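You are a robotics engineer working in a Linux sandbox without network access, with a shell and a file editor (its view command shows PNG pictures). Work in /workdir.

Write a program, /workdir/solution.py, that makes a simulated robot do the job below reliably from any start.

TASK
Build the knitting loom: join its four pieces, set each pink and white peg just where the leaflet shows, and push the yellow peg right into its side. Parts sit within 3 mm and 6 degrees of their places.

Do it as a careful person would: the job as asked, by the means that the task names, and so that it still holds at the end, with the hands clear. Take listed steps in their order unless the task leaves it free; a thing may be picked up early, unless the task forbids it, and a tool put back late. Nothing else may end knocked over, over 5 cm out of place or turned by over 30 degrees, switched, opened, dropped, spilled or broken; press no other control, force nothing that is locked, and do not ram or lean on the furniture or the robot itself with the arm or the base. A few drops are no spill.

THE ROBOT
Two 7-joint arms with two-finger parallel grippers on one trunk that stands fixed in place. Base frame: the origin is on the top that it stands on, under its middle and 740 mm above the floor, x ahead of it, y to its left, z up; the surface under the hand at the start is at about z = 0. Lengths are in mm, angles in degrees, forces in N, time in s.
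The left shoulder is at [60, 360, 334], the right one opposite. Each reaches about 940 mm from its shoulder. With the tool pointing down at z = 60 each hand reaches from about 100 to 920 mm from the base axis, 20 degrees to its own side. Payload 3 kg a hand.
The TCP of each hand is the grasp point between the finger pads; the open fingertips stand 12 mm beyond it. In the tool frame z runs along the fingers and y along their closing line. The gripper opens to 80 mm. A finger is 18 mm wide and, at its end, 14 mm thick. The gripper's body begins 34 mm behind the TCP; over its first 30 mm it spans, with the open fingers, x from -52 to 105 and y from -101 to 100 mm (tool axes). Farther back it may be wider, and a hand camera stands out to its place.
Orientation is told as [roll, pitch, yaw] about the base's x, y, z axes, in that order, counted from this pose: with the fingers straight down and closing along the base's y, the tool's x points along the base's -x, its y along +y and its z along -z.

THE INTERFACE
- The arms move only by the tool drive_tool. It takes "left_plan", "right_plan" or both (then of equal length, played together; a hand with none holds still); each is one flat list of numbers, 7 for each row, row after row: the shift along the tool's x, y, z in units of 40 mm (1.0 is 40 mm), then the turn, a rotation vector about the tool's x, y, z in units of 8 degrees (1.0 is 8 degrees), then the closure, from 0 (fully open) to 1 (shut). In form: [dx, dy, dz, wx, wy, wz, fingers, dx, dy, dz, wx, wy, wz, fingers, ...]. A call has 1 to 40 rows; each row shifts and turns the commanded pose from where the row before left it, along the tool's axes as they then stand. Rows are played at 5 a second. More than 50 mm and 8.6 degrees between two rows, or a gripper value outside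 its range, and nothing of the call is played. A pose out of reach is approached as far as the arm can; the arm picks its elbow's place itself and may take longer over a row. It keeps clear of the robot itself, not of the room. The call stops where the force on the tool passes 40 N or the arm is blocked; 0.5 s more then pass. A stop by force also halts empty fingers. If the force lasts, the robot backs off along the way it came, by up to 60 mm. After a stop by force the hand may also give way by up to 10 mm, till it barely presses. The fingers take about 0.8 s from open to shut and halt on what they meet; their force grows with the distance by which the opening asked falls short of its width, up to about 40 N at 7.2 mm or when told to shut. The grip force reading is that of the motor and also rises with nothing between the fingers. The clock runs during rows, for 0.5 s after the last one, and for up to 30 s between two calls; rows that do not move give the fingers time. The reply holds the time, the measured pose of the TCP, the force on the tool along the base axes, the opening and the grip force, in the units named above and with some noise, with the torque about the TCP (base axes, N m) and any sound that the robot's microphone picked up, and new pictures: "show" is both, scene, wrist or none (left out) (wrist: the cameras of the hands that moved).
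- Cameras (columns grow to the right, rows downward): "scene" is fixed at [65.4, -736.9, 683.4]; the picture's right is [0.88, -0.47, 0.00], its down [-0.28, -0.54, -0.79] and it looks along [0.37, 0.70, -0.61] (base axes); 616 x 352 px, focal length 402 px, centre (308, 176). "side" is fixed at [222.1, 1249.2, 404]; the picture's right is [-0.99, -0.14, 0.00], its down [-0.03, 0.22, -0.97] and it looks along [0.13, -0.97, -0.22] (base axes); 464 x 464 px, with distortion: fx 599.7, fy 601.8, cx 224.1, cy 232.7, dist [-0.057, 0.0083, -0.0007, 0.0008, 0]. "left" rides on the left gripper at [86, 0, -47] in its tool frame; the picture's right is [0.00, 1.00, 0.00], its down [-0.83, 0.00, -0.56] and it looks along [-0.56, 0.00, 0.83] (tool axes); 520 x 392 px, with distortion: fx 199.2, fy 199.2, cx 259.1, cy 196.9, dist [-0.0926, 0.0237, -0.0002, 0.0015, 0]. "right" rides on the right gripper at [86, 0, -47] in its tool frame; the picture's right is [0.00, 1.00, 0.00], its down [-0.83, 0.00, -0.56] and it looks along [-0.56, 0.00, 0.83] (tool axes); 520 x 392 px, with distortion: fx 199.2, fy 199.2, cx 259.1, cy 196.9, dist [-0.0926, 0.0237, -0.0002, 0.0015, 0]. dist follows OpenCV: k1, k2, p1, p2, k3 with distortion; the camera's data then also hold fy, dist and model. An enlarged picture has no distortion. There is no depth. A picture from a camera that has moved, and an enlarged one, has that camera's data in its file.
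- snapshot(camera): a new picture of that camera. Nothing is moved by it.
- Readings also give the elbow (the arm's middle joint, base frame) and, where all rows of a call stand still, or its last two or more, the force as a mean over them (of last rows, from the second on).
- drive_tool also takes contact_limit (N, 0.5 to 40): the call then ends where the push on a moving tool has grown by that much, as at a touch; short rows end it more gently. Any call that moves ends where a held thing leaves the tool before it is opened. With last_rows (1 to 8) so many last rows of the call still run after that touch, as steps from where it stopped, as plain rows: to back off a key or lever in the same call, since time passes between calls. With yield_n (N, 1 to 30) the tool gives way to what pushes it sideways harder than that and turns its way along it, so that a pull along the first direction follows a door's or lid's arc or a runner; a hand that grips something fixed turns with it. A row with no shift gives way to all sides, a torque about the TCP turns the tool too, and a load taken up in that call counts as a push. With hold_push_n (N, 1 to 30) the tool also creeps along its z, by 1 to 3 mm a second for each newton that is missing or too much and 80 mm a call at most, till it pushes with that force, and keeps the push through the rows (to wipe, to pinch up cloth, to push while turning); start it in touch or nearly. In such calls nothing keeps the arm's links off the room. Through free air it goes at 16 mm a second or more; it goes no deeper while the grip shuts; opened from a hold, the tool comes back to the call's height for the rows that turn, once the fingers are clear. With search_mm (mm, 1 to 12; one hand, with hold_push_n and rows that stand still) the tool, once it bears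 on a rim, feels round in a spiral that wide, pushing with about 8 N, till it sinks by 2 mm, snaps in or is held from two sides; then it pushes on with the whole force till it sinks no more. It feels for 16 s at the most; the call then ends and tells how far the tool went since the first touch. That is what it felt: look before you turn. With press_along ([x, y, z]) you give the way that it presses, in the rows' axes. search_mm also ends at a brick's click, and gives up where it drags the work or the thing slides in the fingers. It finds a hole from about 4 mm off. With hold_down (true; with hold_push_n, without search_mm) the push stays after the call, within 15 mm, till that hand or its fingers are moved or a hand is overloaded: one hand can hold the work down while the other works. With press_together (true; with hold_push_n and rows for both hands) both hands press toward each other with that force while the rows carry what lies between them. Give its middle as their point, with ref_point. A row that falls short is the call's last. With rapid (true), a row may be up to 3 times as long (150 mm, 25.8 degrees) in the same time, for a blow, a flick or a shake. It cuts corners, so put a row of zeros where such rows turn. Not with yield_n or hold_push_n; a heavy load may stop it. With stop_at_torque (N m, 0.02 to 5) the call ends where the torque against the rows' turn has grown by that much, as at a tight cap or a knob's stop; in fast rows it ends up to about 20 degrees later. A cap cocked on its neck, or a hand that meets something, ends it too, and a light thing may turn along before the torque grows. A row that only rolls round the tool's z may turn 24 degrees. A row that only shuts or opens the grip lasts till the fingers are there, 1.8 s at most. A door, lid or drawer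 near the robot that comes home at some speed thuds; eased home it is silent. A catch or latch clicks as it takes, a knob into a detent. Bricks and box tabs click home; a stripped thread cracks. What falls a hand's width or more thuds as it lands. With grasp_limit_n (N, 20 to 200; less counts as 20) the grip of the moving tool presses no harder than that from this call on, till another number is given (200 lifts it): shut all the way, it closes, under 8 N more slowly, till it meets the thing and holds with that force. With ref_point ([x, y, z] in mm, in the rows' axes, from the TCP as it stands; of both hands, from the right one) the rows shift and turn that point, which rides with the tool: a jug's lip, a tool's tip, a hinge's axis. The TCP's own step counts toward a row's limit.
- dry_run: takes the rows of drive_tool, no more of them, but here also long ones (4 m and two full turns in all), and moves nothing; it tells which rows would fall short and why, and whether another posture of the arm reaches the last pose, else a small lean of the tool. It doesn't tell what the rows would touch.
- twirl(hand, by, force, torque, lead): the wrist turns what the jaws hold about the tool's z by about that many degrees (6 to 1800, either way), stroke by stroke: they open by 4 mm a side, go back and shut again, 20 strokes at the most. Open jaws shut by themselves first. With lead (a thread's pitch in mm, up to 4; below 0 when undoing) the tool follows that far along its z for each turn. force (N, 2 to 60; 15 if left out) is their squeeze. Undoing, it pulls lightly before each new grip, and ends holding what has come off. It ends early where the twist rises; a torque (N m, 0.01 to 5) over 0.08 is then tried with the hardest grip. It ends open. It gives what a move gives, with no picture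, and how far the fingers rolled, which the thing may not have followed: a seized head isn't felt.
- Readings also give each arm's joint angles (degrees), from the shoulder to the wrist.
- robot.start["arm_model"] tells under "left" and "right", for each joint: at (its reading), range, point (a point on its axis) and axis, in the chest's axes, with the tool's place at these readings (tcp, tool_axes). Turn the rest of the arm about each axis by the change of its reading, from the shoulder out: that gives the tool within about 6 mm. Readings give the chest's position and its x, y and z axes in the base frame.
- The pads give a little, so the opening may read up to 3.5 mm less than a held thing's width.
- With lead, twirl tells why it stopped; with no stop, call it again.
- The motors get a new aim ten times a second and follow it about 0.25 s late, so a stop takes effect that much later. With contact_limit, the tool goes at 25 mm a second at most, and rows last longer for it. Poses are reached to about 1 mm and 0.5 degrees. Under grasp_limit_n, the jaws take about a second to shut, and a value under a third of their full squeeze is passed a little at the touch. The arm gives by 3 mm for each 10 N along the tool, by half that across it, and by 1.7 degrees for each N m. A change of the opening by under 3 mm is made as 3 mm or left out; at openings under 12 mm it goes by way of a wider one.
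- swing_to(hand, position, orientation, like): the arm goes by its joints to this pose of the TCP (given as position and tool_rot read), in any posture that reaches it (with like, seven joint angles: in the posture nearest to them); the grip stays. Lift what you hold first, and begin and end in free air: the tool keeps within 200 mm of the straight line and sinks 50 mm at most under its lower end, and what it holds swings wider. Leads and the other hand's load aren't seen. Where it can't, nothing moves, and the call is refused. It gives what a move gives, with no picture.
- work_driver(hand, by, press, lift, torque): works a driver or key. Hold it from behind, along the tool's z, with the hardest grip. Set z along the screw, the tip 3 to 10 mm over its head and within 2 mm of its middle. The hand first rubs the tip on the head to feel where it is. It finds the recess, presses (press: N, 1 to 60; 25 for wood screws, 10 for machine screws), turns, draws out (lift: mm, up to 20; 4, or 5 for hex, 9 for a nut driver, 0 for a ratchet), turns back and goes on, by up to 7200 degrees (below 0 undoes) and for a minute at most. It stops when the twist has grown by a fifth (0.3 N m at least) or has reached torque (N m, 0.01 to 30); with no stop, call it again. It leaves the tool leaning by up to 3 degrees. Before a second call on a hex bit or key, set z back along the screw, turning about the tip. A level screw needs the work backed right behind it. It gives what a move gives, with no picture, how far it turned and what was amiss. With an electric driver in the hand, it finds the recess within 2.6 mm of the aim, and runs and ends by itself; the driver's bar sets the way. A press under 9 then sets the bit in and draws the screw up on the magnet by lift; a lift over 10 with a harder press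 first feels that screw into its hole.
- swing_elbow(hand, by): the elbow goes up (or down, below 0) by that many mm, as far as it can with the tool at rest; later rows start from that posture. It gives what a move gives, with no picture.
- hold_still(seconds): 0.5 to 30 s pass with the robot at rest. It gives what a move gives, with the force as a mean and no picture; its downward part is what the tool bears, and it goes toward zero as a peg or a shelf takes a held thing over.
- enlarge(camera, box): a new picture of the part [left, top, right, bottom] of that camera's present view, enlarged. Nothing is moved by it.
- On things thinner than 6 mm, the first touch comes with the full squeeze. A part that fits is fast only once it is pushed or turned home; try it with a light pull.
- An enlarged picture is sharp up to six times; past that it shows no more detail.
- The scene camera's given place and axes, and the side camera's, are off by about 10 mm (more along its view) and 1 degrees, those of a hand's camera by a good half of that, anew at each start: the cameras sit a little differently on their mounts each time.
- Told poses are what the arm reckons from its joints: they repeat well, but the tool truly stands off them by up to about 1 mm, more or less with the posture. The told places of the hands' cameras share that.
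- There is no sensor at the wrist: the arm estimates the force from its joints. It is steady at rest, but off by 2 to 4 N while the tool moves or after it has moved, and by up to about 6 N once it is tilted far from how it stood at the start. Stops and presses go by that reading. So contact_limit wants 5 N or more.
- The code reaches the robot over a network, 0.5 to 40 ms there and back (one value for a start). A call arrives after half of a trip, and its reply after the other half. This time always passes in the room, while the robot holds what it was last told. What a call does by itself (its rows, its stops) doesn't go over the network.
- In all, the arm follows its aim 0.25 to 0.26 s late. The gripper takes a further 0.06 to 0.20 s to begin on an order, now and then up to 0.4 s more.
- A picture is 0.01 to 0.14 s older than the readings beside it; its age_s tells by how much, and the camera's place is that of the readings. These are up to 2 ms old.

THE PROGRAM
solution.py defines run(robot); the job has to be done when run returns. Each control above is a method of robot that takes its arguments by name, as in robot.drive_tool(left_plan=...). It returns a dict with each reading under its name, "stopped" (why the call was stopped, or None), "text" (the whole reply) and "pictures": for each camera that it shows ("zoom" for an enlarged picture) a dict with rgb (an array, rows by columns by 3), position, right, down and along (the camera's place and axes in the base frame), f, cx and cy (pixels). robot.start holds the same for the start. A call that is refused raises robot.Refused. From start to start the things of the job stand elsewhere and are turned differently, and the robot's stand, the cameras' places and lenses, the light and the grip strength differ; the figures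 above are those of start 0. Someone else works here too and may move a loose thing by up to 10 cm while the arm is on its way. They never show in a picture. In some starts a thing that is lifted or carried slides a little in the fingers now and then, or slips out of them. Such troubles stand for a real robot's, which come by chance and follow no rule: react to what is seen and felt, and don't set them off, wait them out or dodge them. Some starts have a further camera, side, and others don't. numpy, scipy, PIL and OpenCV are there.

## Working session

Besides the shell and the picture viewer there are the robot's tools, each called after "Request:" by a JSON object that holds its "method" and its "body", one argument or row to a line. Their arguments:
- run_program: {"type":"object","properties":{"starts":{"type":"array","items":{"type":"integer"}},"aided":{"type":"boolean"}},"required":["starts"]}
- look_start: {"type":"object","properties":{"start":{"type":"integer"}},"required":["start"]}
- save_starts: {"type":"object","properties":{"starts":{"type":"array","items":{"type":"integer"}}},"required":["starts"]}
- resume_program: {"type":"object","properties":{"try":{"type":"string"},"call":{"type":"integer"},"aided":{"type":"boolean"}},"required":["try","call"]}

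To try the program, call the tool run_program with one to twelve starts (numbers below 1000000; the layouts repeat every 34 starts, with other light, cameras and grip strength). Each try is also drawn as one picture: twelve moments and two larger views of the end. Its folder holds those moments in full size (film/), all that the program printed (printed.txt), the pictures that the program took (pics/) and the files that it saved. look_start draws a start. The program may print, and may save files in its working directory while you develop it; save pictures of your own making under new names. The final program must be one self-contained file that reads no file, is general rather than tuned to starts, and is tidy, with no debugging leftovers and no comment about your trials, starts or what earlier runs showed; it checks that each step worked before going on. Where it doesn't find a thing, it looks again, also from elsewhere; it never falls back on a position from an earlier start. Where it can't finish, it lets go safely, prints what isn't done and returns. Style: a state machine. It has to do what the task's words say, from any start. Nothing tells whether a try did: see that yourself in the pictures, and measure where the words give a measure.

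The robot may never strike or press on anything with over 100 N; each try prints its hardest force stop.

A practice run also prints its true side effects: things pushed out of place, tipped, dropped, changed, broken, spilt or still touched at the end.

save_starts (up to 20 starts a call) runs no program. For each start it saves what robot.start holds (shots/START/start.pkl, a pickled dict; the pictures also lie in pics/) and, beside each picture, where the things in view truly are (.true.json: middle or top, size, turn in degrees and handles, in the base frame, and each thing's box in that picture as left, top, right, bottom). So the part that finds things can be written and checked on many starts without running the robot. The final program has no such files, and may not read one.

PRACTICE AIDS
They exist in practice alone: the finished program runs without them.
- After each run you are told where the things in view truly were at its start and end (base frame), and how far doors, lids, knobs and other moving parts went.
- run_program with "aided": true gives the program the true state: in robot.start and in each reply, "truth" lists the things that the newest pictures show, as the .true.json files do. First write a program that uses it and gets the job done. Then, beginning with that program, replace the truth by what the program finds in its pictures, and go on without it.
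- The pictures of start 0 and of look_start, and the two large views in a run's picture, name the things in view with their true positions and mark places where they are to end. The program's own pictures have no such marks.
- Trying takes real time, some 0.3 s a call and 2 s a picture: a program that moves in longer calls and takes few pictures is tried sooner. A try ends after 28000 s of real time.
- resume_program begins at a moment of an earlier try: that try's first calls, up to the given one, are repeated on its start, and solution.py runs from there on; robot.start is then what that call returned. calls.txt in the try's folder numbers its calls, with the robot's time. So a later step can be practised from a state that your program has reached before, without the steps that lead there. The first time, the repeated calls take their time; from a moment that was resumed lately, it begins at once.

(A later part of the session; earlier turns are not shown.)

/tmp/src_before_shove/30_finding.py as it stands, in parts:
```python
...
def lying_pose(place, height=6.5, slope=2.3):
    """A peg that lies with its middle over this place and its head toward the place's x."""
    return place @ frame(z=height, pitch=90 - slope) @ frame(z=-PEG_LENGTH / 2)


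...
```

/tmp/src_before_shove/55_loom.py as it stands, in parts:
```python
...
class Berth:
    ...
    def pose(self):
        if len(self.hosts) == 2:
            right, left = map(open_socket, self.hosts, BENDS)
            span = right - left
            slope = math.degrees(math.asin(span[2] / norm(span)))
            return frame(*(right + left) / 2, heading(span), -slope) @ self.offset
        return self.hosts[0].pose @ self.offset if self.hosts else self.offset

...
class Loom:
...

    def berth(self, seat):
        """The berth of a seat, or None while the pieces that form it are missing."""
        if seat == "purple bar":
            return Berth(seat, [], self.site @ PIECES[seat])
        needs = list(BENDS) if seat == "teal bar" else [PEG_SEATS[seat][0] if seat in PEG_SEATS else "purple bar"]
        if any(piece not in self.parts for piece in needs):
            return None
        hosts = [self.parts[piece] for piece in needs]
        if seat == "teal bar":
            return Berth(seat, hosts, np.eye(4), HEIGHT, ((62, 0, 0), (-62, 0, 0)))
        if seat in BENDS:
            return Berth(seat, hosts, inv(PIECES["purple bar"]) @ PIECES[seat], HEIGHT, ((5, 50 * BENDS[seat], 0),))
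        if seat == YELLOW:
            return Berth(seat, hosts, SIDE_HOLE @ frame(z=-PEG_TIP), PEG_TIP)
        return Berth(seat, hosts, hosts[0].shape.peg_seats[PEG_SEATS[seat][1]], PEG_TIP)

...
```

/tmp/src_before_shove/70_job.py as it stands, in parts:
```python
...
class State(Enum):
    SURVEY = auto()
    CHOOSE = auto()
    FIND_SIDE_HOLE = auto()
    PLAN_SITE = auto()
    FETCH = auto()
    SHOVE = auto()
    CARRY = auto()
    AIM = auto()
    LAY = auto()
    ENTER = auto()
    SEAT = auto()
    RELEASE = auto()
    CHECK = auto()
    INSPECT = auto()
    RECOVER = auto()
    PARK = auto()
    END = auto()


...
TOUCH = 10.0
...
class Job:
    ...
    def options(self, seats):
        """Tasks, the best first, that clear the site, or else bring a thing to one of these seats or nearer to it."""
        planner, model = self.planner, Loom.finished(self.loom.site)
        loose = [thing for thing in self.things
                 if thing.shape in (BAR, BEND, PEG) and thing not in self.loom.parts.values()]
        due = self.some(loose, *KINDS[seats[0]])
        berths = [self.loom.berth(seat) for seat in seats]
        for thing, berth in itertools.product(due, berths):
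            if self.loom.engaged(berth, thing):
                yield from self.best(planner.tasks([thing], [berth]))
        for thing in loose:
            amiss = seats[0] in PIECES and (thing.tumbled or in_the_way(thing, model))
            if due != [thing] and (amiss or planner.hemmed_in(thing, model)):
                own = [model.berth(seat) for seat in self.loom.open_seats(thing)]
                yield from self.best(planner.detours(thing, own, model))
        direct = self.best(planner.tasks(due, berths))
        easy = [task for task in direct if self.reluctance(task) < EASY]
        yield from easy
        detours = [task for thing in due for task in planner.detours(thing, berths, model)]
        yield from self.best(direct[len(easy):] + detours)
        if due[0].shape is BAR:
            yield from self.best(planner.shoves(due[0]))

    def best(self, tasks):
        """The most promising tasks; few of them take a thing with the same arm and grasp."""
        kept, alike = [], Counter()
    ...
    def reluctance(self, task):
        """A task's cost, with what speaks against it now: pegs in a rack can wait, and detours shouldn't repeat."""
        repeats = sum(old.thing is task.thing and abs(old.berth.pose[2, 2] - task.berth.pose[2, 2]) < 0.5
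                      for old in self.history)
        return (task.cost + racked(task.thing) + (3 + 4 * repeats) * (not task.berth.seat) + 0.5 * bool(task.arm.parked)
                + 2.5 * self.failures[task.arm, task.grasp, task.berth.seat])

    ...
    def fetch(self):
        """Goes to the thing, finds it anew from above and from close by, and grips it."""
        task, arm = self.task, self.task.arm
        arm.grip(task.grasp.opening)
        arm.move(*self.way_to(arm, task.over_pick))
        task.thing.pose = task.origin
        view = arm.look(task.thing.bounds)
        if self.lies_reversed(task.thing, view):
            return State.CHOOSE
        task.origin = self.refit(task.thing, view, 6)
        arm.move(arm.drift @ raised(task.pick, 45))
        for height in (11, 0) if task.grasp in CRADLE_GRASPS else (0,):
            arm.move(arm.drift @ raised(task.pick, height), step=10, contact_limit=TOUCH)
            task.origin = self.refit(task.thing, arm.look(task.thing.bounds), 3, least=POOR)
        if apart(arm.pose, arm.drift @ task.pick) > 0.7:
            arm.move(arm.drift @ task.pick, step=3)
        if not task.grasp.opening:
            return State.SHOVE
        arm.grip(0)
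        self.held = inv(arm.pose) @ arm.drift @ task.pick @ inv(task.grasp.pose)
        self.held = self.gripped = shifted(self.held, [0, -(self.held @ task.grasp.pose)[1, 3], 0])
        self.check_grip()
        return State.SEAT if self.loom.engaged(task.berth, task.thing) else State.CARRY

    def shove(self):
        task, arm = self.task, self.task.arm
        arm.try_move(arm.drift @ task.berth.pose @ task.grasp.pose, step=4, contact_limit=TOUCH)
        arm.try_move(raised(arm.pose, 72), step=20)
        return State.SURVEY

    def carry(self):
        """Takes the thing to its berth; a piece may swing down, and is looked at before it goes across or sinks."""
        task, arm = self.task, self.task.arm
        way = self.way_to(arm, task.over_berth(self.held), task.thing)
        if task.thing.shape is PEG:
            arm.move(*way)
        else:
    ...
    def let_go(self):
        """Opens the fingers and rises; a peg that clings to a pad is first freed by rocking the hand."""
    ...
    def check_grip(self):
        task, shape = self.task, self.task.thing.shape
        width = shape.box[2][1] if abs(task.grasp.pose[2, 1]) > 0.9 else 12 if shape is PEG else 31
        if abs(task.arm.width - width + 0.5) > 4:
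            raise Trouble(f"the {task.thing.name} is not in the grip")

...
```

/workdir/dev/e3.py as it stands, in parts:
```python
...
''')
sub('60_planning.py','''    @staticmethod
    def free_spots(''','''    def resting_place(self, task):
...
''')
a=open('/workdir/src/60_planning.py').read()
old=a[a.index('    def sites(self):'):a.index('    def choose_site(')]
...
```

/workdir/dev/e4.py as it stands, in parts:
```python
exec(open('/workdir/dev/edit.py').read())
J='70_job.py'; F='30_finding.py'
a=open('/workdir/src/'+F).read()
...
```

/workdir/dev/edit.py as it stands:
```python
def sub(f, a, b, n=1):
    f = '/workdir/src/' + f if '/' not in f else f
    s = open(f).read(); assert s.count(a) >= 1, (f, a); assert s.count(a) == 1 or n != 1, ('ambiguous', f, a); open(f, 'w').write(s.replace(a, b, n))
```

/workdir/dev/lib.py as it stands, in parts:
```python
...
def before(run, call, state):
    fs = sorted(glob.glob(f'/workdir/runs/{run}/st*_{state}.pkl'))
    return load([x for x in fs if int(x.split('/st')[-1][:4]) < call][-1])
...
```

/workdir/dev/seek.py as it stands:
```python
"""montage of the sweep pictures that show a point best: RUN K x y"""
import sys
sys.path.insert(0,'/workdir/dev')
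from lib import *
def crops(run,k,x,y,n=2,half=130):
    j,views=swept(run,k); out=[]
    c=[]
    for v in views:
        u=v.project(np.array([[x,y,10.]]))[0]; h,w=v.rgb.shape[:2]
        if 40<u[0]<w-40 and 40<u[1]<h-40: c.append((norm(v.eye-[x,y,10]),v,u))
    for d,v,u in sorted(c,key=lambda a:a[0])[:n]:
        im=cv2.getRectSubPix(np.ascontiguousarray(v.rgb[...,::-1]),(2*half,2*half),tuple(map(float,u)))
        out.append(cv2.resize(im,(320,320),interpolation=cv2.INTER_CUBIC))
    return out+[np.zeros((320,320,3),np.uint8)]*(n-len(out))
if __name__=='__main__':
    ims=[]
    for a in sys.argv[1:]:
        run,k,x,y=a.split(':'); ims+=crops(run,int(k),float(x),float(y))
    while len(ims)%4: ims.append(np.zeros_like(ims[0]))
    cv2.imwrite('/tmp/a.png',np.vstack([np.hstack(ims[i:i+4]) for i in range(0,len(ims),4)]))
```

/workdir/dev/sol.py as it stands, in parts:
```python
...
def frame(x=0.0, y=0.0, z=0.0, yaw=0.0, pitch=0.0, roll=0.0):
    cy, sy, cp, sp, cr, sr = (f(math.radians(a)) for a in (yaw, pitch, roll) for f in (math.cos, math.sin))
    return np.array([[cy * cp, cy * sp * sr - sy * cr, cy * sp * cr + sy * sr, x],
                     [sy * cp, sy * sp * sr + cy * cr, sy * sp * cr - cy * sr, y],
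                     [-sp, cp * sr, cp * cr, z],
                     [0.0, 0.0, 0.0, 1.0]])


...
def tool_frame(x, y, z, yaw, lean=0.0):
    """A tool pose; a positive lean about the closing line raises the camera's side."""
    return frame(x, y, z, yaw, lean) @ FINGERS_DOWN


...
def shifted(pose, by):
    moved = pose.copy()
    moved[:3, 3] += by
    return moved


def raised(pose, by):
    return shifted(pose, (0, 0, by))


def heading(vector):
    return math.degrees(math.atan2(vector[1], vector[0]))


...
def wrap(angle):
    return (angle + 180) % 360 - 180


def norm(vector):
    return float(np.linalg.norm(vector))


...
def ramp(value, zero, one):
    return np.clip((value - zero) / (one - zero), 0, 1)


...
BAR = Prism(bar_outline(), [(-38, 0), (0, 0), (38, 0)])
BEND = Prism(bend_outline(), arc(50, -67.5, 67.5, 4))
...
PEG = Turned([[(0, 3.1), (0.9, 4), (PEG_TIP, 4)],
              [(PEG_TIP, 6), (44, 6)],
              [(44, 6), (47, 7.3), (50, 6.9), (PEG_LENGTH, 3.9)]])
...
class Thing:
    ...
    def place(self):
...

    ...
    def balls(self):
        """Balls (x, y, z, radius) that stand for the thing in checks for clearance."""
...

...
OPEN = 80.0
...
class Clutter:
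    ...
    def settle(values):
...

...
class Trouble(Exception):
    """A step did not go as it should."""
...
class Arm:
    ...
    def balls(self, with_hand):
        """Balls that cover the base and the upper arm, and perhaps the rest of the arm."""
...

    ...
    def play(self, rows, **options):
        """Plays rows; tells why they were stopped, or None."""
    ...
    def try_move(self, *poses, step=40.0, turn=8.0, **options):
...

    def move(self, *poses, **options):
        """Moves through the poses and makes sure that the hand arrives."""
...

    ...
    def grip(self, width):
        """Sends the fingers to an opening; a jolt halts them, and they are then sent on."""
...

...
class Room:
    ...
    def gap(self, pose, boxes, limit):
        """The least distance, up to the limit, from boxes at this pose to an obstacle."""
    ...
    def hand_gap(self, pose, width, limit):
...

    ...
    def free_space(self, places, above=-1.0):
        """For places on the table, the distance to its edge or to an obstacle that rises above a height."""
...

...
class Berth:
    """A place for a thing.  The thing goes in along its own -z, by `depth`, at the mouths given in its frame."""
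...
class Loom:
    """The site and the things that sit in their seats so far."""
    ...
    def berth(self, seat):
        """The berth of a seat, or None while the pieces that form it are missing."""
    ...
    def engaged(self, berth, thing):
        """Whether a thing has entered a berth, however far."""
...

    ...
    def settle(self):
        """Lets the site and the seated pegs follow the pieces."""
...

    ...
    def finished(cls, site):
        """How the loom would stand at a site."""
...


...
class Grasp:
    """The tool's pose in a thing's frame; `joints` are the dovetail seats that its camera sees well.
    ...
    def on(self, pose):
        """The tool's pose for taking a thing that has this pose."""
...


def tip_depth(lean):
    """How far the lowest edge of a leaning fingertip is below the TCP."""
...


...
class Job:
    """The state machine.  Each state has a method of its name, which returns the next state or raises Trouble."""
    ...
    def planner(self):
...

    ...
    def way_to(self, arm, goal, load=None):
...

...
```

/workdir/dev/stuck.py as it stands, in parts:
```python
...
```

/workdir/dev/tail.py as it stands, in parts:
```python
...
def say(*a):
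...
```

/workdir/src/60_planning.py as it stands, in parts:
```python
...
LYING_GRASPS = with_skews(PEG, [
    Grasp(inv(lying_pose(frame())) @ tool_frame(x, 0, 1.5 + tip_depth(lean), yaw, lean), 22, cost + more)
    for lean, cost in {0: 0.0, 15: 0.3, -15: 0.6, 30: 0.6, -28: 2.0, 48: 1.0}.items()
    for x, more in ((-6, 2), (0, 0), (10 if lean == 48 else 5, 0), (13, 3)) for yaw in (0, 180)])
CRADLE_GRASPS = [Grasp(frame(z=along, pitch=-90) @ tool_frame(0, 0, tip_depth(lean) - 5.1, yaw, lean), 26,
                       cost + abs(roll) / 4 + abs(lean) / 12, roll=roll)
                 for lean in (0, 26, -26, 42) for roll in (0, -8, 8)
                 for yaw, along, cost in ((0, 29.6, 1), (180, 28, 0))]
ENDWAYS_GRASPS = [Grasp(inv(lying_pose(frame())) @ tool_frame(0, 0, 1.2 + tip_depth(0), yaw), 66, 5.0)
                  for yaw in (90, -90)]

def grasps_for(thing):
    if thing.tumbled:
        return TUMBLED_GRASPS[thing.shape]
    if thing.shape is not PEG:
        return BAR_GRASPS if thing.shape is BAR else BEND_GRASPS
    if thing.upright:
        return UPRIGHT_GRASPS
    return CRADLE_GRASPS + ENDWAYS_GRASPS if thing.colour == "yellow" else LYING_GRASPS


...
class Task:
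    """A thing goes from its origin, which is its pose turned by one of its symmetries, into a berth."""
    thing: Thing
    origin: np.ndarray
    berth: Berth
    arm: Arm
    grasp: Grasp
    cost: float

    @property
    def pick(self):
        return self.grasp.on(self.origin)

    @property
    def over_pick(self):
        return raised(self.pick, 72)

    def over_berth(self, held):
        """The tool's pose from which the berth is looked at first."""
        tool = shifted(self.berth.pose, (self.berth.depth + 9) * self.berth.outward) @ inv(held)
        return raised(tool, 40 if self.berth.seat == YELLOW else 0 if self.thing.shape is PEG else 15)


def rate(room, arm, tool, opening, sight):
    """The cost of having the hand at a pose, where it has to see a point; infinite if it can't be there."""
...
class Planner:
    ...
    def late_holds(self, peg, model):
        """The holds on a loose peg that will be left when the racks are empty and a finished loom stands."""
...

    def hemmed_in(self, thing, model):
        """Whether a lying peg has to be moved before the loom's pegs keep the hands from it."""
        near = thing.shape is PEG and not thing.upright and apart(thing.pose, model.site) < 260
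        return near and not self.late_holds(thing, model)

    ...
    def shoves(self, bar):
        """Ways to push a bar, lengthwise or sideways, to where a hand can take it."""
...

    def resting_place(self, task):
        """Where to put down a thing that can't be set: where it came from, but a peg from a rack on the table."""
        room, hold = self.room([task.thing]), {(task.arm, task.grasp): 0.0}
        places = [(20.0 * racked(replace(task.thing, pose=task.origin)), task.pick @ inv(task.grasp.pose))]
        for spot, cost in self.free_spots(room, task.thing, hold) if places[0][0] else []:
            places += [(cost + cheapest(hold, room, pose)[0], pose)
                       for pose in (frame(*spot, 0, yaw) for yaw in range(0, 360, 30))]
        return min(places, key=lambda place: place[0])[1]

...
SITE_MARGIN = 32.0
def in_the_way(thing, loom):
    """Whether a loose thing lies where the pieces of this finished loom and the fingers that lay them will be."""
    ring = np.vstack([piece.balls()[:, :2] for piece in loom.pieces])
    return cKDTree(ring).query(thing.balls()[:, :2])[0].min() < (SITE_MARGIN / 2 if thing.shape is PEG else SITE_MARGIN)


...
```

```bash
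cd /workdir && python3 dev/seek.py 068_start216:-1:503:-368 068_start204:-1:349:-6 && grep -n "def follow_loom" -A22 src/30_finding.py; grep -n "^def \|^class " src/30_finding.py src/20_vision.py; grep -n "class Clutter" -A62 src/30_finding.py
```

```text
76:def follow_loom(plan, parts):
77-    """Moves the parts of a loom, as one body, to where the pictures show it best."""
78-    pieces = [part for part in parts if part.shape is not PEG]
79-    motions = [np.eye(4)] + [bar.pose @ frame(yaw=turn) @ inv(levelled(of_kind(parts, BAR, "purple")[0].pose))
80-                             for bar in flat_guesses(plan, BAR, "purple", 2) for turn in (0, 180)]
81-    fits = [fit_shape(Group(pieces), {piece.colour for piece in pieces}, motion, plan.views, ON_TABLE, 10,
82-                      [replace(part, pose=motion @ part.pose) for part in parts if part.shape is PEG])
83-            for motion in motions]
84-    best = max(fits, key=lambda fit: fit.quality)
85-    for part in parts if best.quality > 0.4 else []:
86-        part.pose = levelled(best.pose) @ part.pose
87-
88-
89-def find_flats(plan, play, former=()):
90-    """The pieces and the racks.  The places of former things are tried besides those that the colours suggest."""
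91-    candidates = [confirm_flat(thing, plan.views, 4, play, neighbours(thing, former))
92-                  for thing in former if thing.shape in (BAR, BEND, RACK)]
93-    candidates += [confirm_flat(guess, plan.views, 14, play) for (shape, colour), count in STOCK.items()
94-                   if shape is not PEG for guess in flat_guesses(plan, shape, colour, count + 3)]
95-    return likeliest(candidates)
96-
97-
98-def likeliest(candidates):
src/30_finding.py:11:class Plan:
src/30_finding.py:55:def fit_each(thing, views, reach, others=()):
src/30_finding.py:62:def confirm_flat(guess, views, reach, play, others=()):
src/30_finding.py:69:def flat_guesses(plan, shape, colour, count):
src/30_finding.py:76:def follow_loom(plan, parts):
src/30_finding.py:89:def find_flats(plan, play, former=()):
src/30_finding.py:98:def likeliest(candidates):
src/30_finding.py:108:def within(points, flats, distance):
src/30_finding.py:114:class Volume:
src/30_finding.py:151:def tumbled_guesses(plan, flats):
src/30_finding.py:162:def hole_darkness(view, piece, others):
src/30_finding.py:172:def faced(piece, views, others):
src/30_finding.py:178:def confirm_tumbled(guess, views, others):
src/30_finding.py:187:def review_pieces(plan, flats):
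src/30_finding.py:194:def neighbours(thing, things):
src/30_finding.py:201:def of_kind(things, shape, colour):
src/30_finding.py:205:def lying_pose(place, height=6.5, slope=2.3):
src/30_finding.py:210:def end_for_end(pose):
src/30_finding.py:217:def covered(points, things):
src/30_finding.py:223:def overlap(peg, other):
src/30_finding.py:227:def peg_contrast(views, peg, others):
src/30_finding.py:239:def lying_guesses(plan, colour, height, slopes):
src/30_finding.py:245:def usual_guesses(plan, colour, things):
src/30_finding.py:258:def fallen_guesses(plan, colour, things):
src/30_finding.py:264:def confirm_pegs(guesses, colour, views, things):
src/30_finding.py:280:def find_pegs(plan, colour, things, former=()):
src/30_finding.py:289:def on_cradle(peg):
src/30_finding.py:294:def cradle_under(peg):
src/30_finding.py:298:def side_hole_contrast(view, bar_pose):
src/30_finding.py:311:class Clutter:
src/30_finding.py:378:def pad_contour(width):
src/30_finding.py:390:def match_pads(view, reach):
src/30_finding.py:396:def learn_table_colour(camera, views):
src/30_finding.py:402:def find_pads(camera, views):
src/30_finding.py:417:def adjust(cameras, pads, sightings):
src/30_finding.py:442:def calibrate_on_fingers(views):
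src/30_finding.py:453:def calibrate_on_things(views, things):
src/20_vision.py:14:def finger_boxes(width):
src/20_vision.py:23:def hand_boxes(width):
src/20_vision.py:43:class Camera:
src/20_vision.py:52:class View:
src/20_vision.py:157:class Matches:
src/20_vision.py:169:def peak_offsets(strength, offsets):
src/20_vision.py:178:def in_sight(view, points, others):
src/20_vision.py:184:def visible_contour(view, shape, pose, others=()):
src/20_vision.py:189:def match_edges(view, contour, pose, colours, reach):
src/20_vision.py:225:class Fit:
src/20_vision.py:240:def solve_pose(matches, pose, guess, pivot, slack, tolerance):
src/20_vision.py:262:def fit_shape(shape, colours, guess, views, slack, reach, others=(), axes=np.eye(4)):
311:class Clutter:
312-    """Whatever else stands on the table, carved out of the space in which the pictures don't show the table."""
313-    CELL = 6.0
314-    LEAFLET_SLOPE = math.tan(math.radians(61))
315-
316-    def __init__(self, views, things):
317-        plan = Plan(views, ((-60, 900), (-1200, 900)), self.CELL)
318-        bare, known = [], []
319-        for view in views:
320-            bare.append(cv2.erode(np.float32(view.likeness("table") > 0.5) * view.clear, np.ones((3, 3))))
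321-            mask = np.zeros(view.clear.shape, np.uint8)
322-            for thing in things:
323-                view.fill(mask, thing.bounds, 1)
324-            known.append(cv2.dilate(mask, np.ones((13, 13))))
325-
326-        def count(masks, z):
327-            return sum(plan.lay(view, np.float32(mask), z) for view, mask in zip(views, masks))
328-
329-        free = count(bare, 0) > 0.3
330-        self.outline = self._table_outline(plan, free)
331-        self.wall = self._far_edge()
332-        cells = plan.places(*np.indices(free.shape).reshape(2, -1))
333-        on_table = (outside(cells, self.outline) < -self.CELL).reshape(free.shape)
334-        unexplained = count([view.clear * (1 - mask) for view, mask in zip(views, known)], 0) > 0.5
335-        solid = cv2.morphologyEx(np.uint8(on_table & unexplained & ~free), cv2.MORPH_OPEN, np.ones((2, 2)))
336-        heights, rising = np.zeros(free.shape), solid > 0
337-        for z in range(15, 301, 15):
338-            heights[rising] = z
339-            rising &= count(bare, z) < 0.3
340-        self._slope_leaflets(solid, heights, (cells @ self.wall[:2] - self.wall[2]).reshape(free.shape))
341-        self.balls = self._stack(plan, heights)
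342-
343-    @staticmethod
344-    def _table_outline(plan, free):
345-        _, labels, stats, _ = cv2.connectedComponentsWithStats(cv2.morphologyEx(np.uint8(free), cv2.MORPH_OPEN,
346-                                                                                np.ones((3, 3))))
347-        cells = plan.places(*np.nonzero(labels == 1 + stats[1:, cv2.CC_STAT_AREA].argmax()))
348-        return cv2.approxPolyDP(cv2.convexHull(np.float32(cells)), 6, True)[:, 0]
349-
350-    def _far_edge(self):
351-        """The wall behind the table, as its normal and its distance from the origin."""
352-        normals = (np.roll(self.outline, -1, 0) - self.outline)[:, ::-1] * [1, -1]
353-        longest = np.argmax(normals[:, 0] * (normals[:, 0] > 2 * np.abs(normals[:, 1])))
354-        normal = normals[longest] / norm(normals[longest])
355-        return np.r_[normal, self.outline[longest] @ normal]
356-
357-    def _slope_leaflets(self, solid, heights, depth):
358-        """A wide thing that reaches back to the wall is a leaflet, and leans back."""
359-        count, labels = cv2.connectedComponents(cv2.morphologyEx(solid, cv2.MORPH_CLOSE, np.ones((3, 3))))
360-        for label in range(1, count):
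361-            part = labels == label
362-            if part.sum() * self.CELL ** 2 > 40000 and depth[part].max() > -60:
363-                heights[part] = np.minimum(self.LEAFLET_SLOPE * (depth[part] - depth[part].min() + self.CELL), 265)
364-
365-    def _stack(self, plan, heights):
366-        lowest_near = cv2.erode(heights, np.ones((3, 3)))
367-        rows, columns = np.nonzero(heights)
368-        balls = [(*place, z, self.CELL / 2) for place, row, column in zip(plan.places(rows, columns), rows, columns)
369-                 for z in np.arange(heights[row, column], lowest_near[row, column] - 1, -14)]
370-        return np.array(balls).reshape(-1, 4)
371-
372-
373-# ---------------------------------------------------------------- calibrating the cameras
```

View /tmp/a.png

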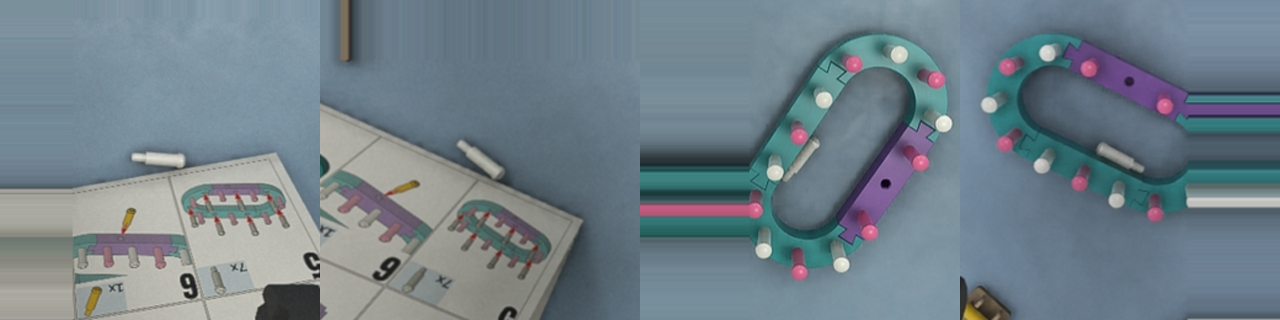

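```bash
cd /workdir && cp -r src /tmp/src_before_slide && sed -n 1,42p src/20_vision.py && grep -l "open 66\|w 5[01]\." runs/0*/log.txt | head; cat > /tmp/t2.py <<'E'
import sys
sys.path.insert(0,'/workdir/dev')
from lib import *
for run,call in (('068_start216',1022),('068_start207',951),('068_start204',1043)):
    job=before(run,call+1,'choose')
    t=[t for t in job.things if t.shape is PEG and t.colour=='white' and not t.upright][0]
    room=job.planner.room([t])
    print(run, room.gap(t.pose,[PEG.box],20))
    for lean in (0,10,-10,15,-15,-28,30):
        best=[]
        for yaw in (90,-90):
            for off in (0,3,-3,5,-5,7,-7):
                g=Grasp(inv(lying_pose(frame())) @ tool_frame(0, off, 1.2 + tip_depth(lean), yaw, lean), 62, 5.0)
                best.append((round(room.hand_gap(g.on(t.pose),62,14),1),yaw,off))
        print('  ',lean,sorted(best)[::-1][:4])
E
python3 /tmp/t2.py; sed -n 205,210p src/30_finding.py
```

```text
# ---------------------------------------------------------------- the hand and its camera

MOUNT = frame(85.8, 0, -47.1, yaw=90, roll=-34.23)
OPEN = 80.0
BODY_BOXES = [((-18, 18), (-101, 101), (-48, -34)),
              ((-24, 24), (-104, 104), (-100, -46)),
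              ((-53, -28), (-14, 14), (-77, -45)),
              ((72, 100), (-14, 14), (-70, -47)),
              ((86, 110), (-14, 14), (-84, -58)),
              ((24, 80), (-8, 8), (-106, -66)),
              ((-48, 48), (-82, 82), (-150, -100))]


def finger_boxes(width):
    """Boxes in the tool's frame: for each finger its tip, its slanting middle and its root."""
    boxes = []
    for inner, outer, thick, heights in ((0, 14.5, 9, (-7, 12)), (7, 20, 10, (-14, -7)), (10, 26, 10.5, (-34, -14))):
        boxes += [((-thick, thick), sorted((side * (width / 2 + inner), side * (width / 2 + outer))), heights)
                  for side in (-1, 1)]
    return boxes


def hand_boxes(width):
    return finger_boxes(width) + BODY_BOXES


# Each colour is a product of tests on a pixel's tints (see View.tints), counted from the table's.
COLOURS = {
    "teal": lambda r, b, light: (ramp(-r, 0.1, 0.3), ramp(b + 0.25 * r, 0.1, 0)),
    "purple": lambda r, b, light: (ramp(b, 0.04, 0.16), ramp(r, 0.08, 0.24), ramp(b - 0.45 * r, -0.08, 0)),
    "pink": lambda r, b, light: (ramp(r, 0.28, 0.55), ramp(b - 0.3 * r, -0.42, -0.3), ramp(b - 0.45 * r, 0, -0.08)),
    "yellow": lambda r, b, light: (ramp(-b - 1.5 * r, 0.05, 0.3), ramp(-b, 0.4, 0.7), ramp(r, 0.05, 0.15)),
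    "wood": lambda r, b, light: (ramp(r - b - 0.2 * np.clip(light, -0.8, 0), 0.4, 0.53), ramp(-b, 0.14, 0.22),
                                 ramp(-b - 1.5 * r, 0.25, 0.1)),
    "white": lambda r, b, light: (ramp(r - b + 0.4 * np.clip(light, 0, 0.3), 0.06, 0.22),
                                  ramp(r - b - 0.2 * np.clip(light, -0.8, 0), 0.53, 0.4),
                                  ramp(np.abs(r + b), 0.2, 0.12), ramp(light, -1.0, -0.7)),
    "table": lambda r, b, light: (ramp(r - b, 0.16, 0.1), ramp(np.hypot(r, b), 0.17, 0.11), ramp(light, -1.1, -0.9)),
    "black": lambda r, b, light: (ramp(light, 0.1, -0.9),),
}


068_start216 10.016465571012471
   0 [(np.float64(2.8), 90, -7), (np.float64(2.5), 90, -5), (np.float64(0.8), 90, -3), (np.float64(-2.2), 90, 0)]
   10 [(np.float64(-5.5), 90, -5), (np.float64(-5.5), 90, -7), (np.float64(-7.1), -90, 7), (np.float64(-7.3), 90, -3)]
   -10 [(np.float64(9.9), 90, -7), (np.float64(8.0), 90, -5), (np.float64(6.1), 90, -3), (np.float64(3.4), 90, 0)]
   15 [(np.float64(-5.5), -90, -7), (np.float64(-7.4), -90, -5), (np.float64(-9.1), 90, -7), (np.float64(-9.3), 90, -5)]
   -15 [(np.float64(8.9), 90, -7), (np.float64(7.1), 90, -5), (np.float64(5.3), 90, -3), (np.float64(2.7), 90, 0)]
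   -28 [(np.float64(6.7), 90, -7), (np.float64(4.8), 90, -5), (np.float64(3.0), 90, -3), (np.float64(0.4), 90, 0)]
   30 [(np.float64(6.5), -90, -7), (np.float64(4.6), -90, -5), (np.float64(2.9), -90, -3), (np.float64(0.3), -90, 0)]
068_start207 -0.8569453914284599
   0 [(np.float64(-0.6), 90, 7), (np.float64(-1.7), 90, 5), (np.float64(-2.3), 90, 3), (np.float64(-2.3), -90, 3)]
   10 [(np.float64(8.8), 90, 7), (np.float64(7.2), 90, 5), (np.float64(5.2), 90, 3), (np.float64(2.3), 90, 0)]
   -10 [(np.float64(3.7), -90, 7), (np.float64(3.3), -90, 5), (np.float64(3.0), -90, 3), (np.float64(2.3), -90, 0)]
   15 [(np.float64(8.3), 90, 7), (np.float64(6.4), 90, 5), (np.float64(4.6), 90, 3), (np.float64(2.0), 90, 0)]
   -15 [(np.float64(7.3), -90, 7), (np.float64(6.4), -90, 5), (np.float64(4.6), -90, 3), (np.float64(2.0), -90, 0)]
   -28 [(np.float64(5.7), -90, 7), (np.float64(3.8), -90, 5), (np.float64(2.2), -90, 3), (np.float64(1.3), -90, 0)]
   30 [(np.float64(5.1), 90, 7), (np.float64(3.5), 90, 5), (np.float64(1.8), 90, 3), (np.float64(1.3), 90, 0)]
068_start204 -1.4650103472584872
   0 [(np.float64(-13.0), 90, 3), (np.float64(-13.0), -90, 3), (np.float64(-13.2), 90, 0), (np.float64(-13.2), -90, 0)]
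   10 [(np.float64(-11.5), 90, -7), (np.float64(-12.1), 90, -5), (np.float64(-13.4), -90, 7), (np.float64(-13.5), -90, -7)]
   -10 [(np.float64(-11.5), -90, -7), (np.float64(-12.1), -90, -5), (np.float64(-13.4), 90, 7), (np.float64(-13.5), 90, -7)]
   15 [(np.float64(-12.5), 90, -7), (np.float64(-12.7), -90, -7), (np.float64(-13.0), 90, -5), (np.float64(-13.2), -90, -5)]
   -15 [(np.float64(-12.5), -90, -7), (np.float64(-12.7), 90, -7), (np.float64(-13.0), -90, -5), (np.float64(-13.2), 90, -5)]
   -28 [(np.float64(-10.8), 90, -5), (np.float64(-10.9), 90, -7), (np.float64(-11.7), 90, -3), (np.float64(-11.7), -90, -7)]
   30 [(np.float64(-12.0), 90, -7), (np.float64(-12.7), 90, -5), (np.float64(-12.8), -90, 0), (np.float64(-13.3), -90, 7)]
def lying_pose(place, height=6.5, slope=2.3):
    """A peg that lies with its middle over this place and its head toward the place's x."""
    return place @ frame(z=height, pitch=90 - slope) @ frame(z=-PEG_LENGTH / 2)


def end_for_end(pose):
```

```bash
cd /workdir && python3 - <<'E'
exec(open('dev/edit.py').read())
sub('60_planning.py', '''ENDWAYS_GRASPS = [Grasp(inv(lying_pose(frame())) @ tool_frame(0, 0, 1.2 + tip_depth(0), yaw), 66, 5.0)
                  for yaw in (90, -90)]''', '''ENDWAYS_GRASPS = [Grasp(inv(lying_pose(frame())) @ frame(yaw=yaw) @ tool_frame(lean / 4, 0, 1.2 + tip_depth(lean), 0, lean),
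                        64, 7.0) for yaw in (90, -90) for lean in (0, 10, -10)]''')
sub('60_planning.py', '''    return CRADLE_GRASPS + ENDWAYS_GRASPS if thing.colour == "yellow" else LYING_GRASPS''',
 '''    return (CRADLE_GRASPS if thing.colour == "yellow" else LYING_GRASPS) + ENDWAYS_GRASPS''')
sub('60_planning.py', '''        return near and not self.late_holds(thing, model)''',
 '''        return near and all(grasp in ENDWAYS_GRASPS and thing.colour != "yellow" for _, grasp in self.late_holds(thing, model))''')
sub('60_planning.py', '''    def resting_place(self, task):''', '''    def draws(self, loom, thing):
        """Ways to draw the loom, by a piece or by a peg in front, away from a thing that lies too near it."""
        parts, near = list(loom.parts.values()), cKDTree(thing.balls()[:, :2])
        rest, handles = self.room(parts + [thing]), {part: self.holds(part) for part in loom.pieces + loom.pegs}
        ring, whole = (np.vstack([piece.balls()[:, :2] for piece in stage.pieces])
                       for stage in (loom, Loom.finished(loom.site)))
        for bearing, length in itertools.product(range(0, 360, 30), (50, 90)):
            shift = carry(frame(yaw=bearing), [length, 0, 0])
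            path = ring + np.linspace(0, 1, 10)[:, None, None] * shift[:2]
            distances = near.query(path)[0].min(1)
            if rest.free_space(path[1:]).min() < 10 or distances.min() < distances[0] - 1:
                continue
            moved = [replace(part, pose=shifted(part.pose, shift)) for part in parts]
            after = min((cost for cost, _ in self.holds(thing, self.room(parts + [thing], moved)).values()),
                        default=math.inf) + length / 40 + 6 * ramp(rest.free_space(whole + shift[:2], 40).min(), 110, 30)
            for part, holds in handles.items() if after < math.inf else ():
                if part in loom.pieces or abs(wrap(heading(part.place - loom.site[:3, 3]) - bearing)) < 25:
                    for (arm, grasp), (cost, origin) in holds.items():
                        goal = shifted(origin, shift)
                        cost += after + rate(rest, arm, goal @ grasp.pose, grasp.opening, raised(goal, 22)[:3, 3])
                        if cost < math.inf and not grasp.skew:
                            yield Task(part, origin, Berth("", [], goal), arm, grasp, cost)

    def resting_place(self, task):''')
sub('70_job.py', '''    SHOVE = auto()''', '''    SLIDE = auto()''')
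sub('70_job.py', '''            yield from self.best(planner.shoves(due[0]))
''', '''            yield from self.best(planner.shoves(due[0]))
        if self.loom.parts:
            yield from self.best(task for thing in due for task in planner.draws(self.loom, thing))
''')
sub('70_job.py', '''2.5 * self.failures[task.arm, task.grasp, task.berth.seat])''', '''2.5 * self.failures[task.arm, task.grasp, task.berth.seat] ** 2)''')
sub('70_job.py', '''            return State.SHOVE
''', '''            return State.SLIDE
''')
sub('70_job.py', '''        self.check_grip()
        return State.SEAT if self.loom.engaged(task.berth, task.thing) else State.CARRY

    def shove(self):
        task, arm = self.task, self.task.arm
        arm.try_move(arm.drift @ task.berth.pose @ task.grasp.pose, step=4, contact_limit=TOUCH)
        arm.try_move(raised(arm.pose, 72), step=20)
        return State.SURVEY
''', '''        self.check_grip()
        if task.thing in self.loom.parts.values():
            return State.SLIDE
        return State.SEAT if self.loom.engaged(task.berth, task.thing) else State.CARRY

    def slide(self):
        """Shoves a loose bar, or draws the whole loom, across the table."""
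        task, arm, start = self.task, self.task.arm, self.task.arm.pose
        arm.try_move(shifted(start, (task.berth.pose - task.origin)[:3, 3] * [1, 1, 0]), step=4, contact_limit=TOUCH)
        for piece in self.loom.pieces if task.grasp.opening else []:
            piece.pose = shifted(piece.pose, (arm.pose - start)[:3, 3] * [1, 1, 0])
        self.loom.settle()
        self.let_go()
        return State.SURVEY
''')
E
bash dev/build.sh; awk 'length>120' src/*.py; time python3 dev/stuck.py 068_start216:1022 068_start207:951 068_start210:1389 066_start4:182 068_start204:1043
```

```text
ENDWAYS_GRASPS = [Grasp(inv(lying_pose(frame())) @ frame(yaw=yaw) @ tool_frame(lean / 4, 0, 1.2 + tip_depth(lean), 0, lean),
        return near and all(grasp in ENDWAYS_GRASPS and thing.colour != "yellow" for _, grasp in self.late_holds(thing, model))
                        default=math.inf) + length / 40 + 6 * ramp(rest.free_space(whole + shift[:2], 40).min(), 110, 30)
068_start216 1022 white peg 6 39 18 s [('purple bar', array([356., 175.,  11.])), ('teal bar', array([456., 176.,  11.])), ('teal bend', array([406., 266.,  12.])), ('teal bend', array([407.,  86.,  11.]))]
    white peg right 14.2 open 64 skew 0.0 [ -1. 440.  16. -11. -10.  -0.] ->  [598. -22.   5.] [-1.  0.  0.]
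    white peg right 14.2 open 64 skew 0.0 [ -1. 440.  16. -11. -10.  -0.] ->  [ 392. -278.    5.] [-1.  0.  0.]
    white peg right 14.3 open 64 skew 0.0 [ -1. 440.  16. -11. -10.  -0.] ->  [ 405. -281.    5.] [-1.  0.  0.]
    white peg left 10.3 open 24 skew 0.0 [-20. 422.  42. -39.  -0.   0.] ->  [500. 239.   8.] [0. 0. 1.]
068_start207 951 white peg 3 42 17 s [('purple bar', array([450., 260.,  11.])), ('teal bar', array([378., 191.,  11.])), ('teal bend', array([352., 290.,  11.])), ('teal bend', array([476., 160.,  11.]))]
    white peg left 14.2 open 64 skew 0.0 [-31. 484.  15. -43.  10.  -0.] ->  [390. -94.   5.] [-1.  0.  0.]
    white peg left 14.2 open 64 skew 0.0 [-31. 484.  15. -43.  10.  -0.] ->  [403. -97.   5.] [-1.  0.  0.]
    white peg left 14.3 open 64 skew 0.0 [-31. 484.  15. -43.  10.  -0.] ->  [285. -49.   5.] [-1.  0.  0.]
    white peg right 16.0 open 64 skew 0.0 [ 49. 630.  15.  57. -10.   0.] ->  [212. 143.   5.] [-1.  0.  0.]
068_start210 1389 white peg 6 36 35 s [('teal bend', array([274.,  42.,  11.])), ('purple bar', array([249., -57.,  11.])), ('teal bend', array([ 320., -131.,   11.])), ('teal bar', array([345., -31.,  11.]))]
    pink peg left 10.0 open 24 skew 0.0 [-65. 420.  42. -25.  -0.   0.] ->  [195.   4.   8.] [0. 0. 1.]
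    pink peg left 10.0 open 24 skew 0.0 [-66. 495.  42. -38.  -0.   0.] ->  [ 216. -119.    8.] [0. 0. 1.]
    white peg left 10.0 open 24 skew 0.0 [-66. 458.  42. -39.  -0.   0.] ->  [205. -82.   8.] [0. 0. 1.]
    white peg left 10.0 open 24 skew 0.0 [-66. 458.  42. -39.  -0.   0.] ->  [199. -57.   8.] [0. 0. 1.]
066_start4 182 left bend 36 3 s [('teal bar', array([ 364., -541.,   11.])), ('teal bend', array([442., -12.,  11.])), ('teal bend', array([376., 128.,  11.])), ('purple bar', array([370.,  62.,  11.]))]
    purple bar left 5.8 open 46 skew 0.0 [-47. 469.  14. -28.  -0.   0.] ->  [327.  37.   0.] [-0.  0.  1.]
    purple bar right 5.9 open 46 skew 0.0 [ 50. 497.  14.  56.  -0.   0.] ->  [327.  37.   0.] [-0.  0.  1.]
    purple bar left 6.7 open 46 skew 0.0 [-47. 469.  14. -28.  -0.   0.] ->  [345.  19.   0.] [-0.  0.  1.]
    purple bar left 6.7 open 46 skew 0.0 [-47. 469.  14. -28.  -0.   0.] ->  [370.  12.   0.] [-0.  0.  1.]
068_start204 1043 white peg 1 0 19 s [('purple bar', array([302.,  63.,  11.])), ('teal bend', array([229.,  -9.,  11.])), ('teal bend', array([402.,  38.,  11.])), ('teal bar', array([329., -34.,  11.]))]
real	1m31.703s
user	1m29.714s
sys	0m0.099s
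```

```bash
cd /workdir && python3 - <<'E'
exec(open('dev/edit.py').read())
sub('60_planning.py', '''ENDWAYS_GRASPS = [Grasp(inv(lying_pose(frame())) @ frame(yaw=yaw) @ tool_frame(lean / 4, 0, 1.2 + tip_depth(lean), 0, lean),
                        64, 7.0) for yaw in (90, -90) for lean in (0, 10, -10)]''', '''ENDWAYS_GRASPS = [
    Grasp(inv(lying_pose(frame())) @ frame(yaw=yaw) @ tool_frame(lean / 4, 0, 1.2 + tip_depth(lean), 0, lean), 64, 7.0)
    for yaw in (90, -90) for lean in (0, 10, -10)]''')
sub('60_planning.py', '''        return near and all(grasp in ENDWAYS_GRASPS and thing.colour != "yellow" for _, grasp in self.late_holds(thing, model))''',
 '''        return near and all(grasp in ENDWAYS_GRASPS for _, grasp in self.late_holds(thing, model))''')
s=open('src/60_planning.py').read()
a=s.index('    def draws('); b=s.index('    def resting_place(')
s=s[:a]+'''    def draws(self, loom, thing):
        """Ways to draw the loom, by a piece or by a peg in front, away from a thing that lies too near it."""
        parts, near = list(loom.parts.values()), cKDTree(thing.balls()[:, :2])
        rest, handles = self.room(parts + [thing]), {part: self.holds(part) for part in loom.pieces + loom.pegs}
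        for bearing, length in itertools.product(range(0, 360, 30), (50, 90)):
            shift = carry(frame(yaw=bearing), [length, 0, 0])
            path = loom.footprint + np.linspace(0, 1, 10)[:, None, None] * shift[:2]
            first, *later = near.query(path)[0].min(1)
            if first > 100 or min(later) < first - 1 or rest.free_space(path[1:]).min() < 10:
                continue
            room = self.room(parts + [thing], [replace(part, pose=shifted(part.pose, shift)) for part in parts])
            space = rest.free_space(Loom.finished(shifted(loom.site, shift)).footprint, 40).min()
            after = min((cost for cost, _ in self.holds(thing, room).values()), default=math.inf)
            for part, holds in handles.items() if after < math.inf else ():
                if part in loom.pieces or abs(wrap(heading(part.place - loom.site[:3, 3]) - bearing)) < 25:
                    for (arm, grasp), (cost, origin) in holds.items():
                        goal = shifted(origin, shift)
                        cost += (after + length / 40 + 6 * ramp(space, 110, 30)
                                 + rate(rest, arm, goal @ grasp.pose, grasp.opening, raised(goal, 22)[:3, 3]))
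                        if cost < math.inf and not grasp.skew:
                            yield Task(part, origin, Berth("", [], goal), arm, grasp, cost)

'''+s[b:]
open('src/60_planning.py','w').write(s)
sub('60_planning.py', '''    ring = np.vstack([piece.balls()[:, :2] for piece in loom.pieces])
    return cKDTree(ring).query(thing.balls()[:, :2])[0].min() < (SITE_MARGIN / 2 if thing.shape is PEG else SITE_MARGIN)''',
'''    distance = cKDTree(loom.footprint).query(thing.balls()[:, :2])[0].min()
    return distance < (SITE_MARGIN / 2 if thing.shape is PEG else SITE_MARGIN)''')
sub('55_loom.py', '''    def berth(self, seat):''', '''    @property
    def footprint(self):
        return np.vstack([piece.balls()[:, :2] for piece in self.pieces])

    def berth(self, seat):''')
E
cat > dev/chaos4.py <<'E'
# dev only: lets go of pieces over their berths and of pegs beside the loom
import random
CHAOS = {'at': {1: 1, 2: 1, 3: 2, 11: 1, 13: 1}, 'stop': 14}
_carry0, _choose0 = Job.carry, Job.choose
def _chaos(self):
    task, arm = self.task, self.task.arm
    if not hasattr(self, 'rng'): self.rng = random.Random(int(sum(t.place.sum() for t in self.things))); self.dropped = Counter()
    n = len(self.loom.parts)
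    if task.berth.seat and self.dropped[n] < CHAOS['at'].get(n, 0):
        self.dropped[n] += 1
        goal = task.over_berth(self.held)
        if task.thing.shape is PEG:
            p = carry(inv(self.loom.site), task.berth.pose[:3, 3]); o = np.r_[p[0] - np.clip(p[0], -57, 57), p[1], 0]
            goal = shifted(goal, self.loom.site[:3, :3] @ o / norm(o) * self.rng.uniform(22, 32))
        way = self.way_to(arm, goal, task.thing)
        if task.thing.shape is PEG: arm.move(*way); arm.grip(task.grasp.opening)
        else:
            rows = arm.rows(way[:-1]); k = len(rows) - self.rng.choice((1, 1, 2, 3))
            for row in rows[k:]: row[6] = 1 - 36 / OPEN
            arm.closure = rows[-1][6]; arm.play(rows); arm.grip(task.grasp.opening)
        self.held = None
        say('  CHAOS drop', task.thing.name, arm.pose[:3, 3])
        raise Trouble('chaos')
    return _carry0(self)
def _choose(self):
    say('  tumbled', [(t.name, t.place.round(), t.pose[2, :3].round(2)) for t in self.things if t.shape in (BAR, BEND) and t.tumbled])
    return State.PARK if len(self.loom.parts) >= CHAOS['stop'] else _choose0(self)
Job.carry, Job.choose = _chaos, _choose
MOST_SETBACKS = 6
E
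bash dev/build.sh dev/tail.py dev/chaos4.py; awk 'length>120' src/*.py; python3 dev/stuck.py 066_start4:182 | head -3
```

```text
066_start4 182 left bend 36 3 s [('teal bar', array([ 364., -541.,   11.])), ('teal bend', array([442., -12.,  11.])), ('teal bend', array([376., 128.,  11.])), ('purple bar', array([370.,  62.,  11.]))]
    purple bar left 5.8 open 46 skew 0.0 [-47. 469.  14. -28.  -0.   0.] ->  [327.  37.   0.] [-0.  0.  1.]
    purple bar right 5.9 open 46 skew 0.0 [ 50. 497.  14.  56.  -0.   0.] ->  [327.  37.   0.] [-0.  0.  1.]
```

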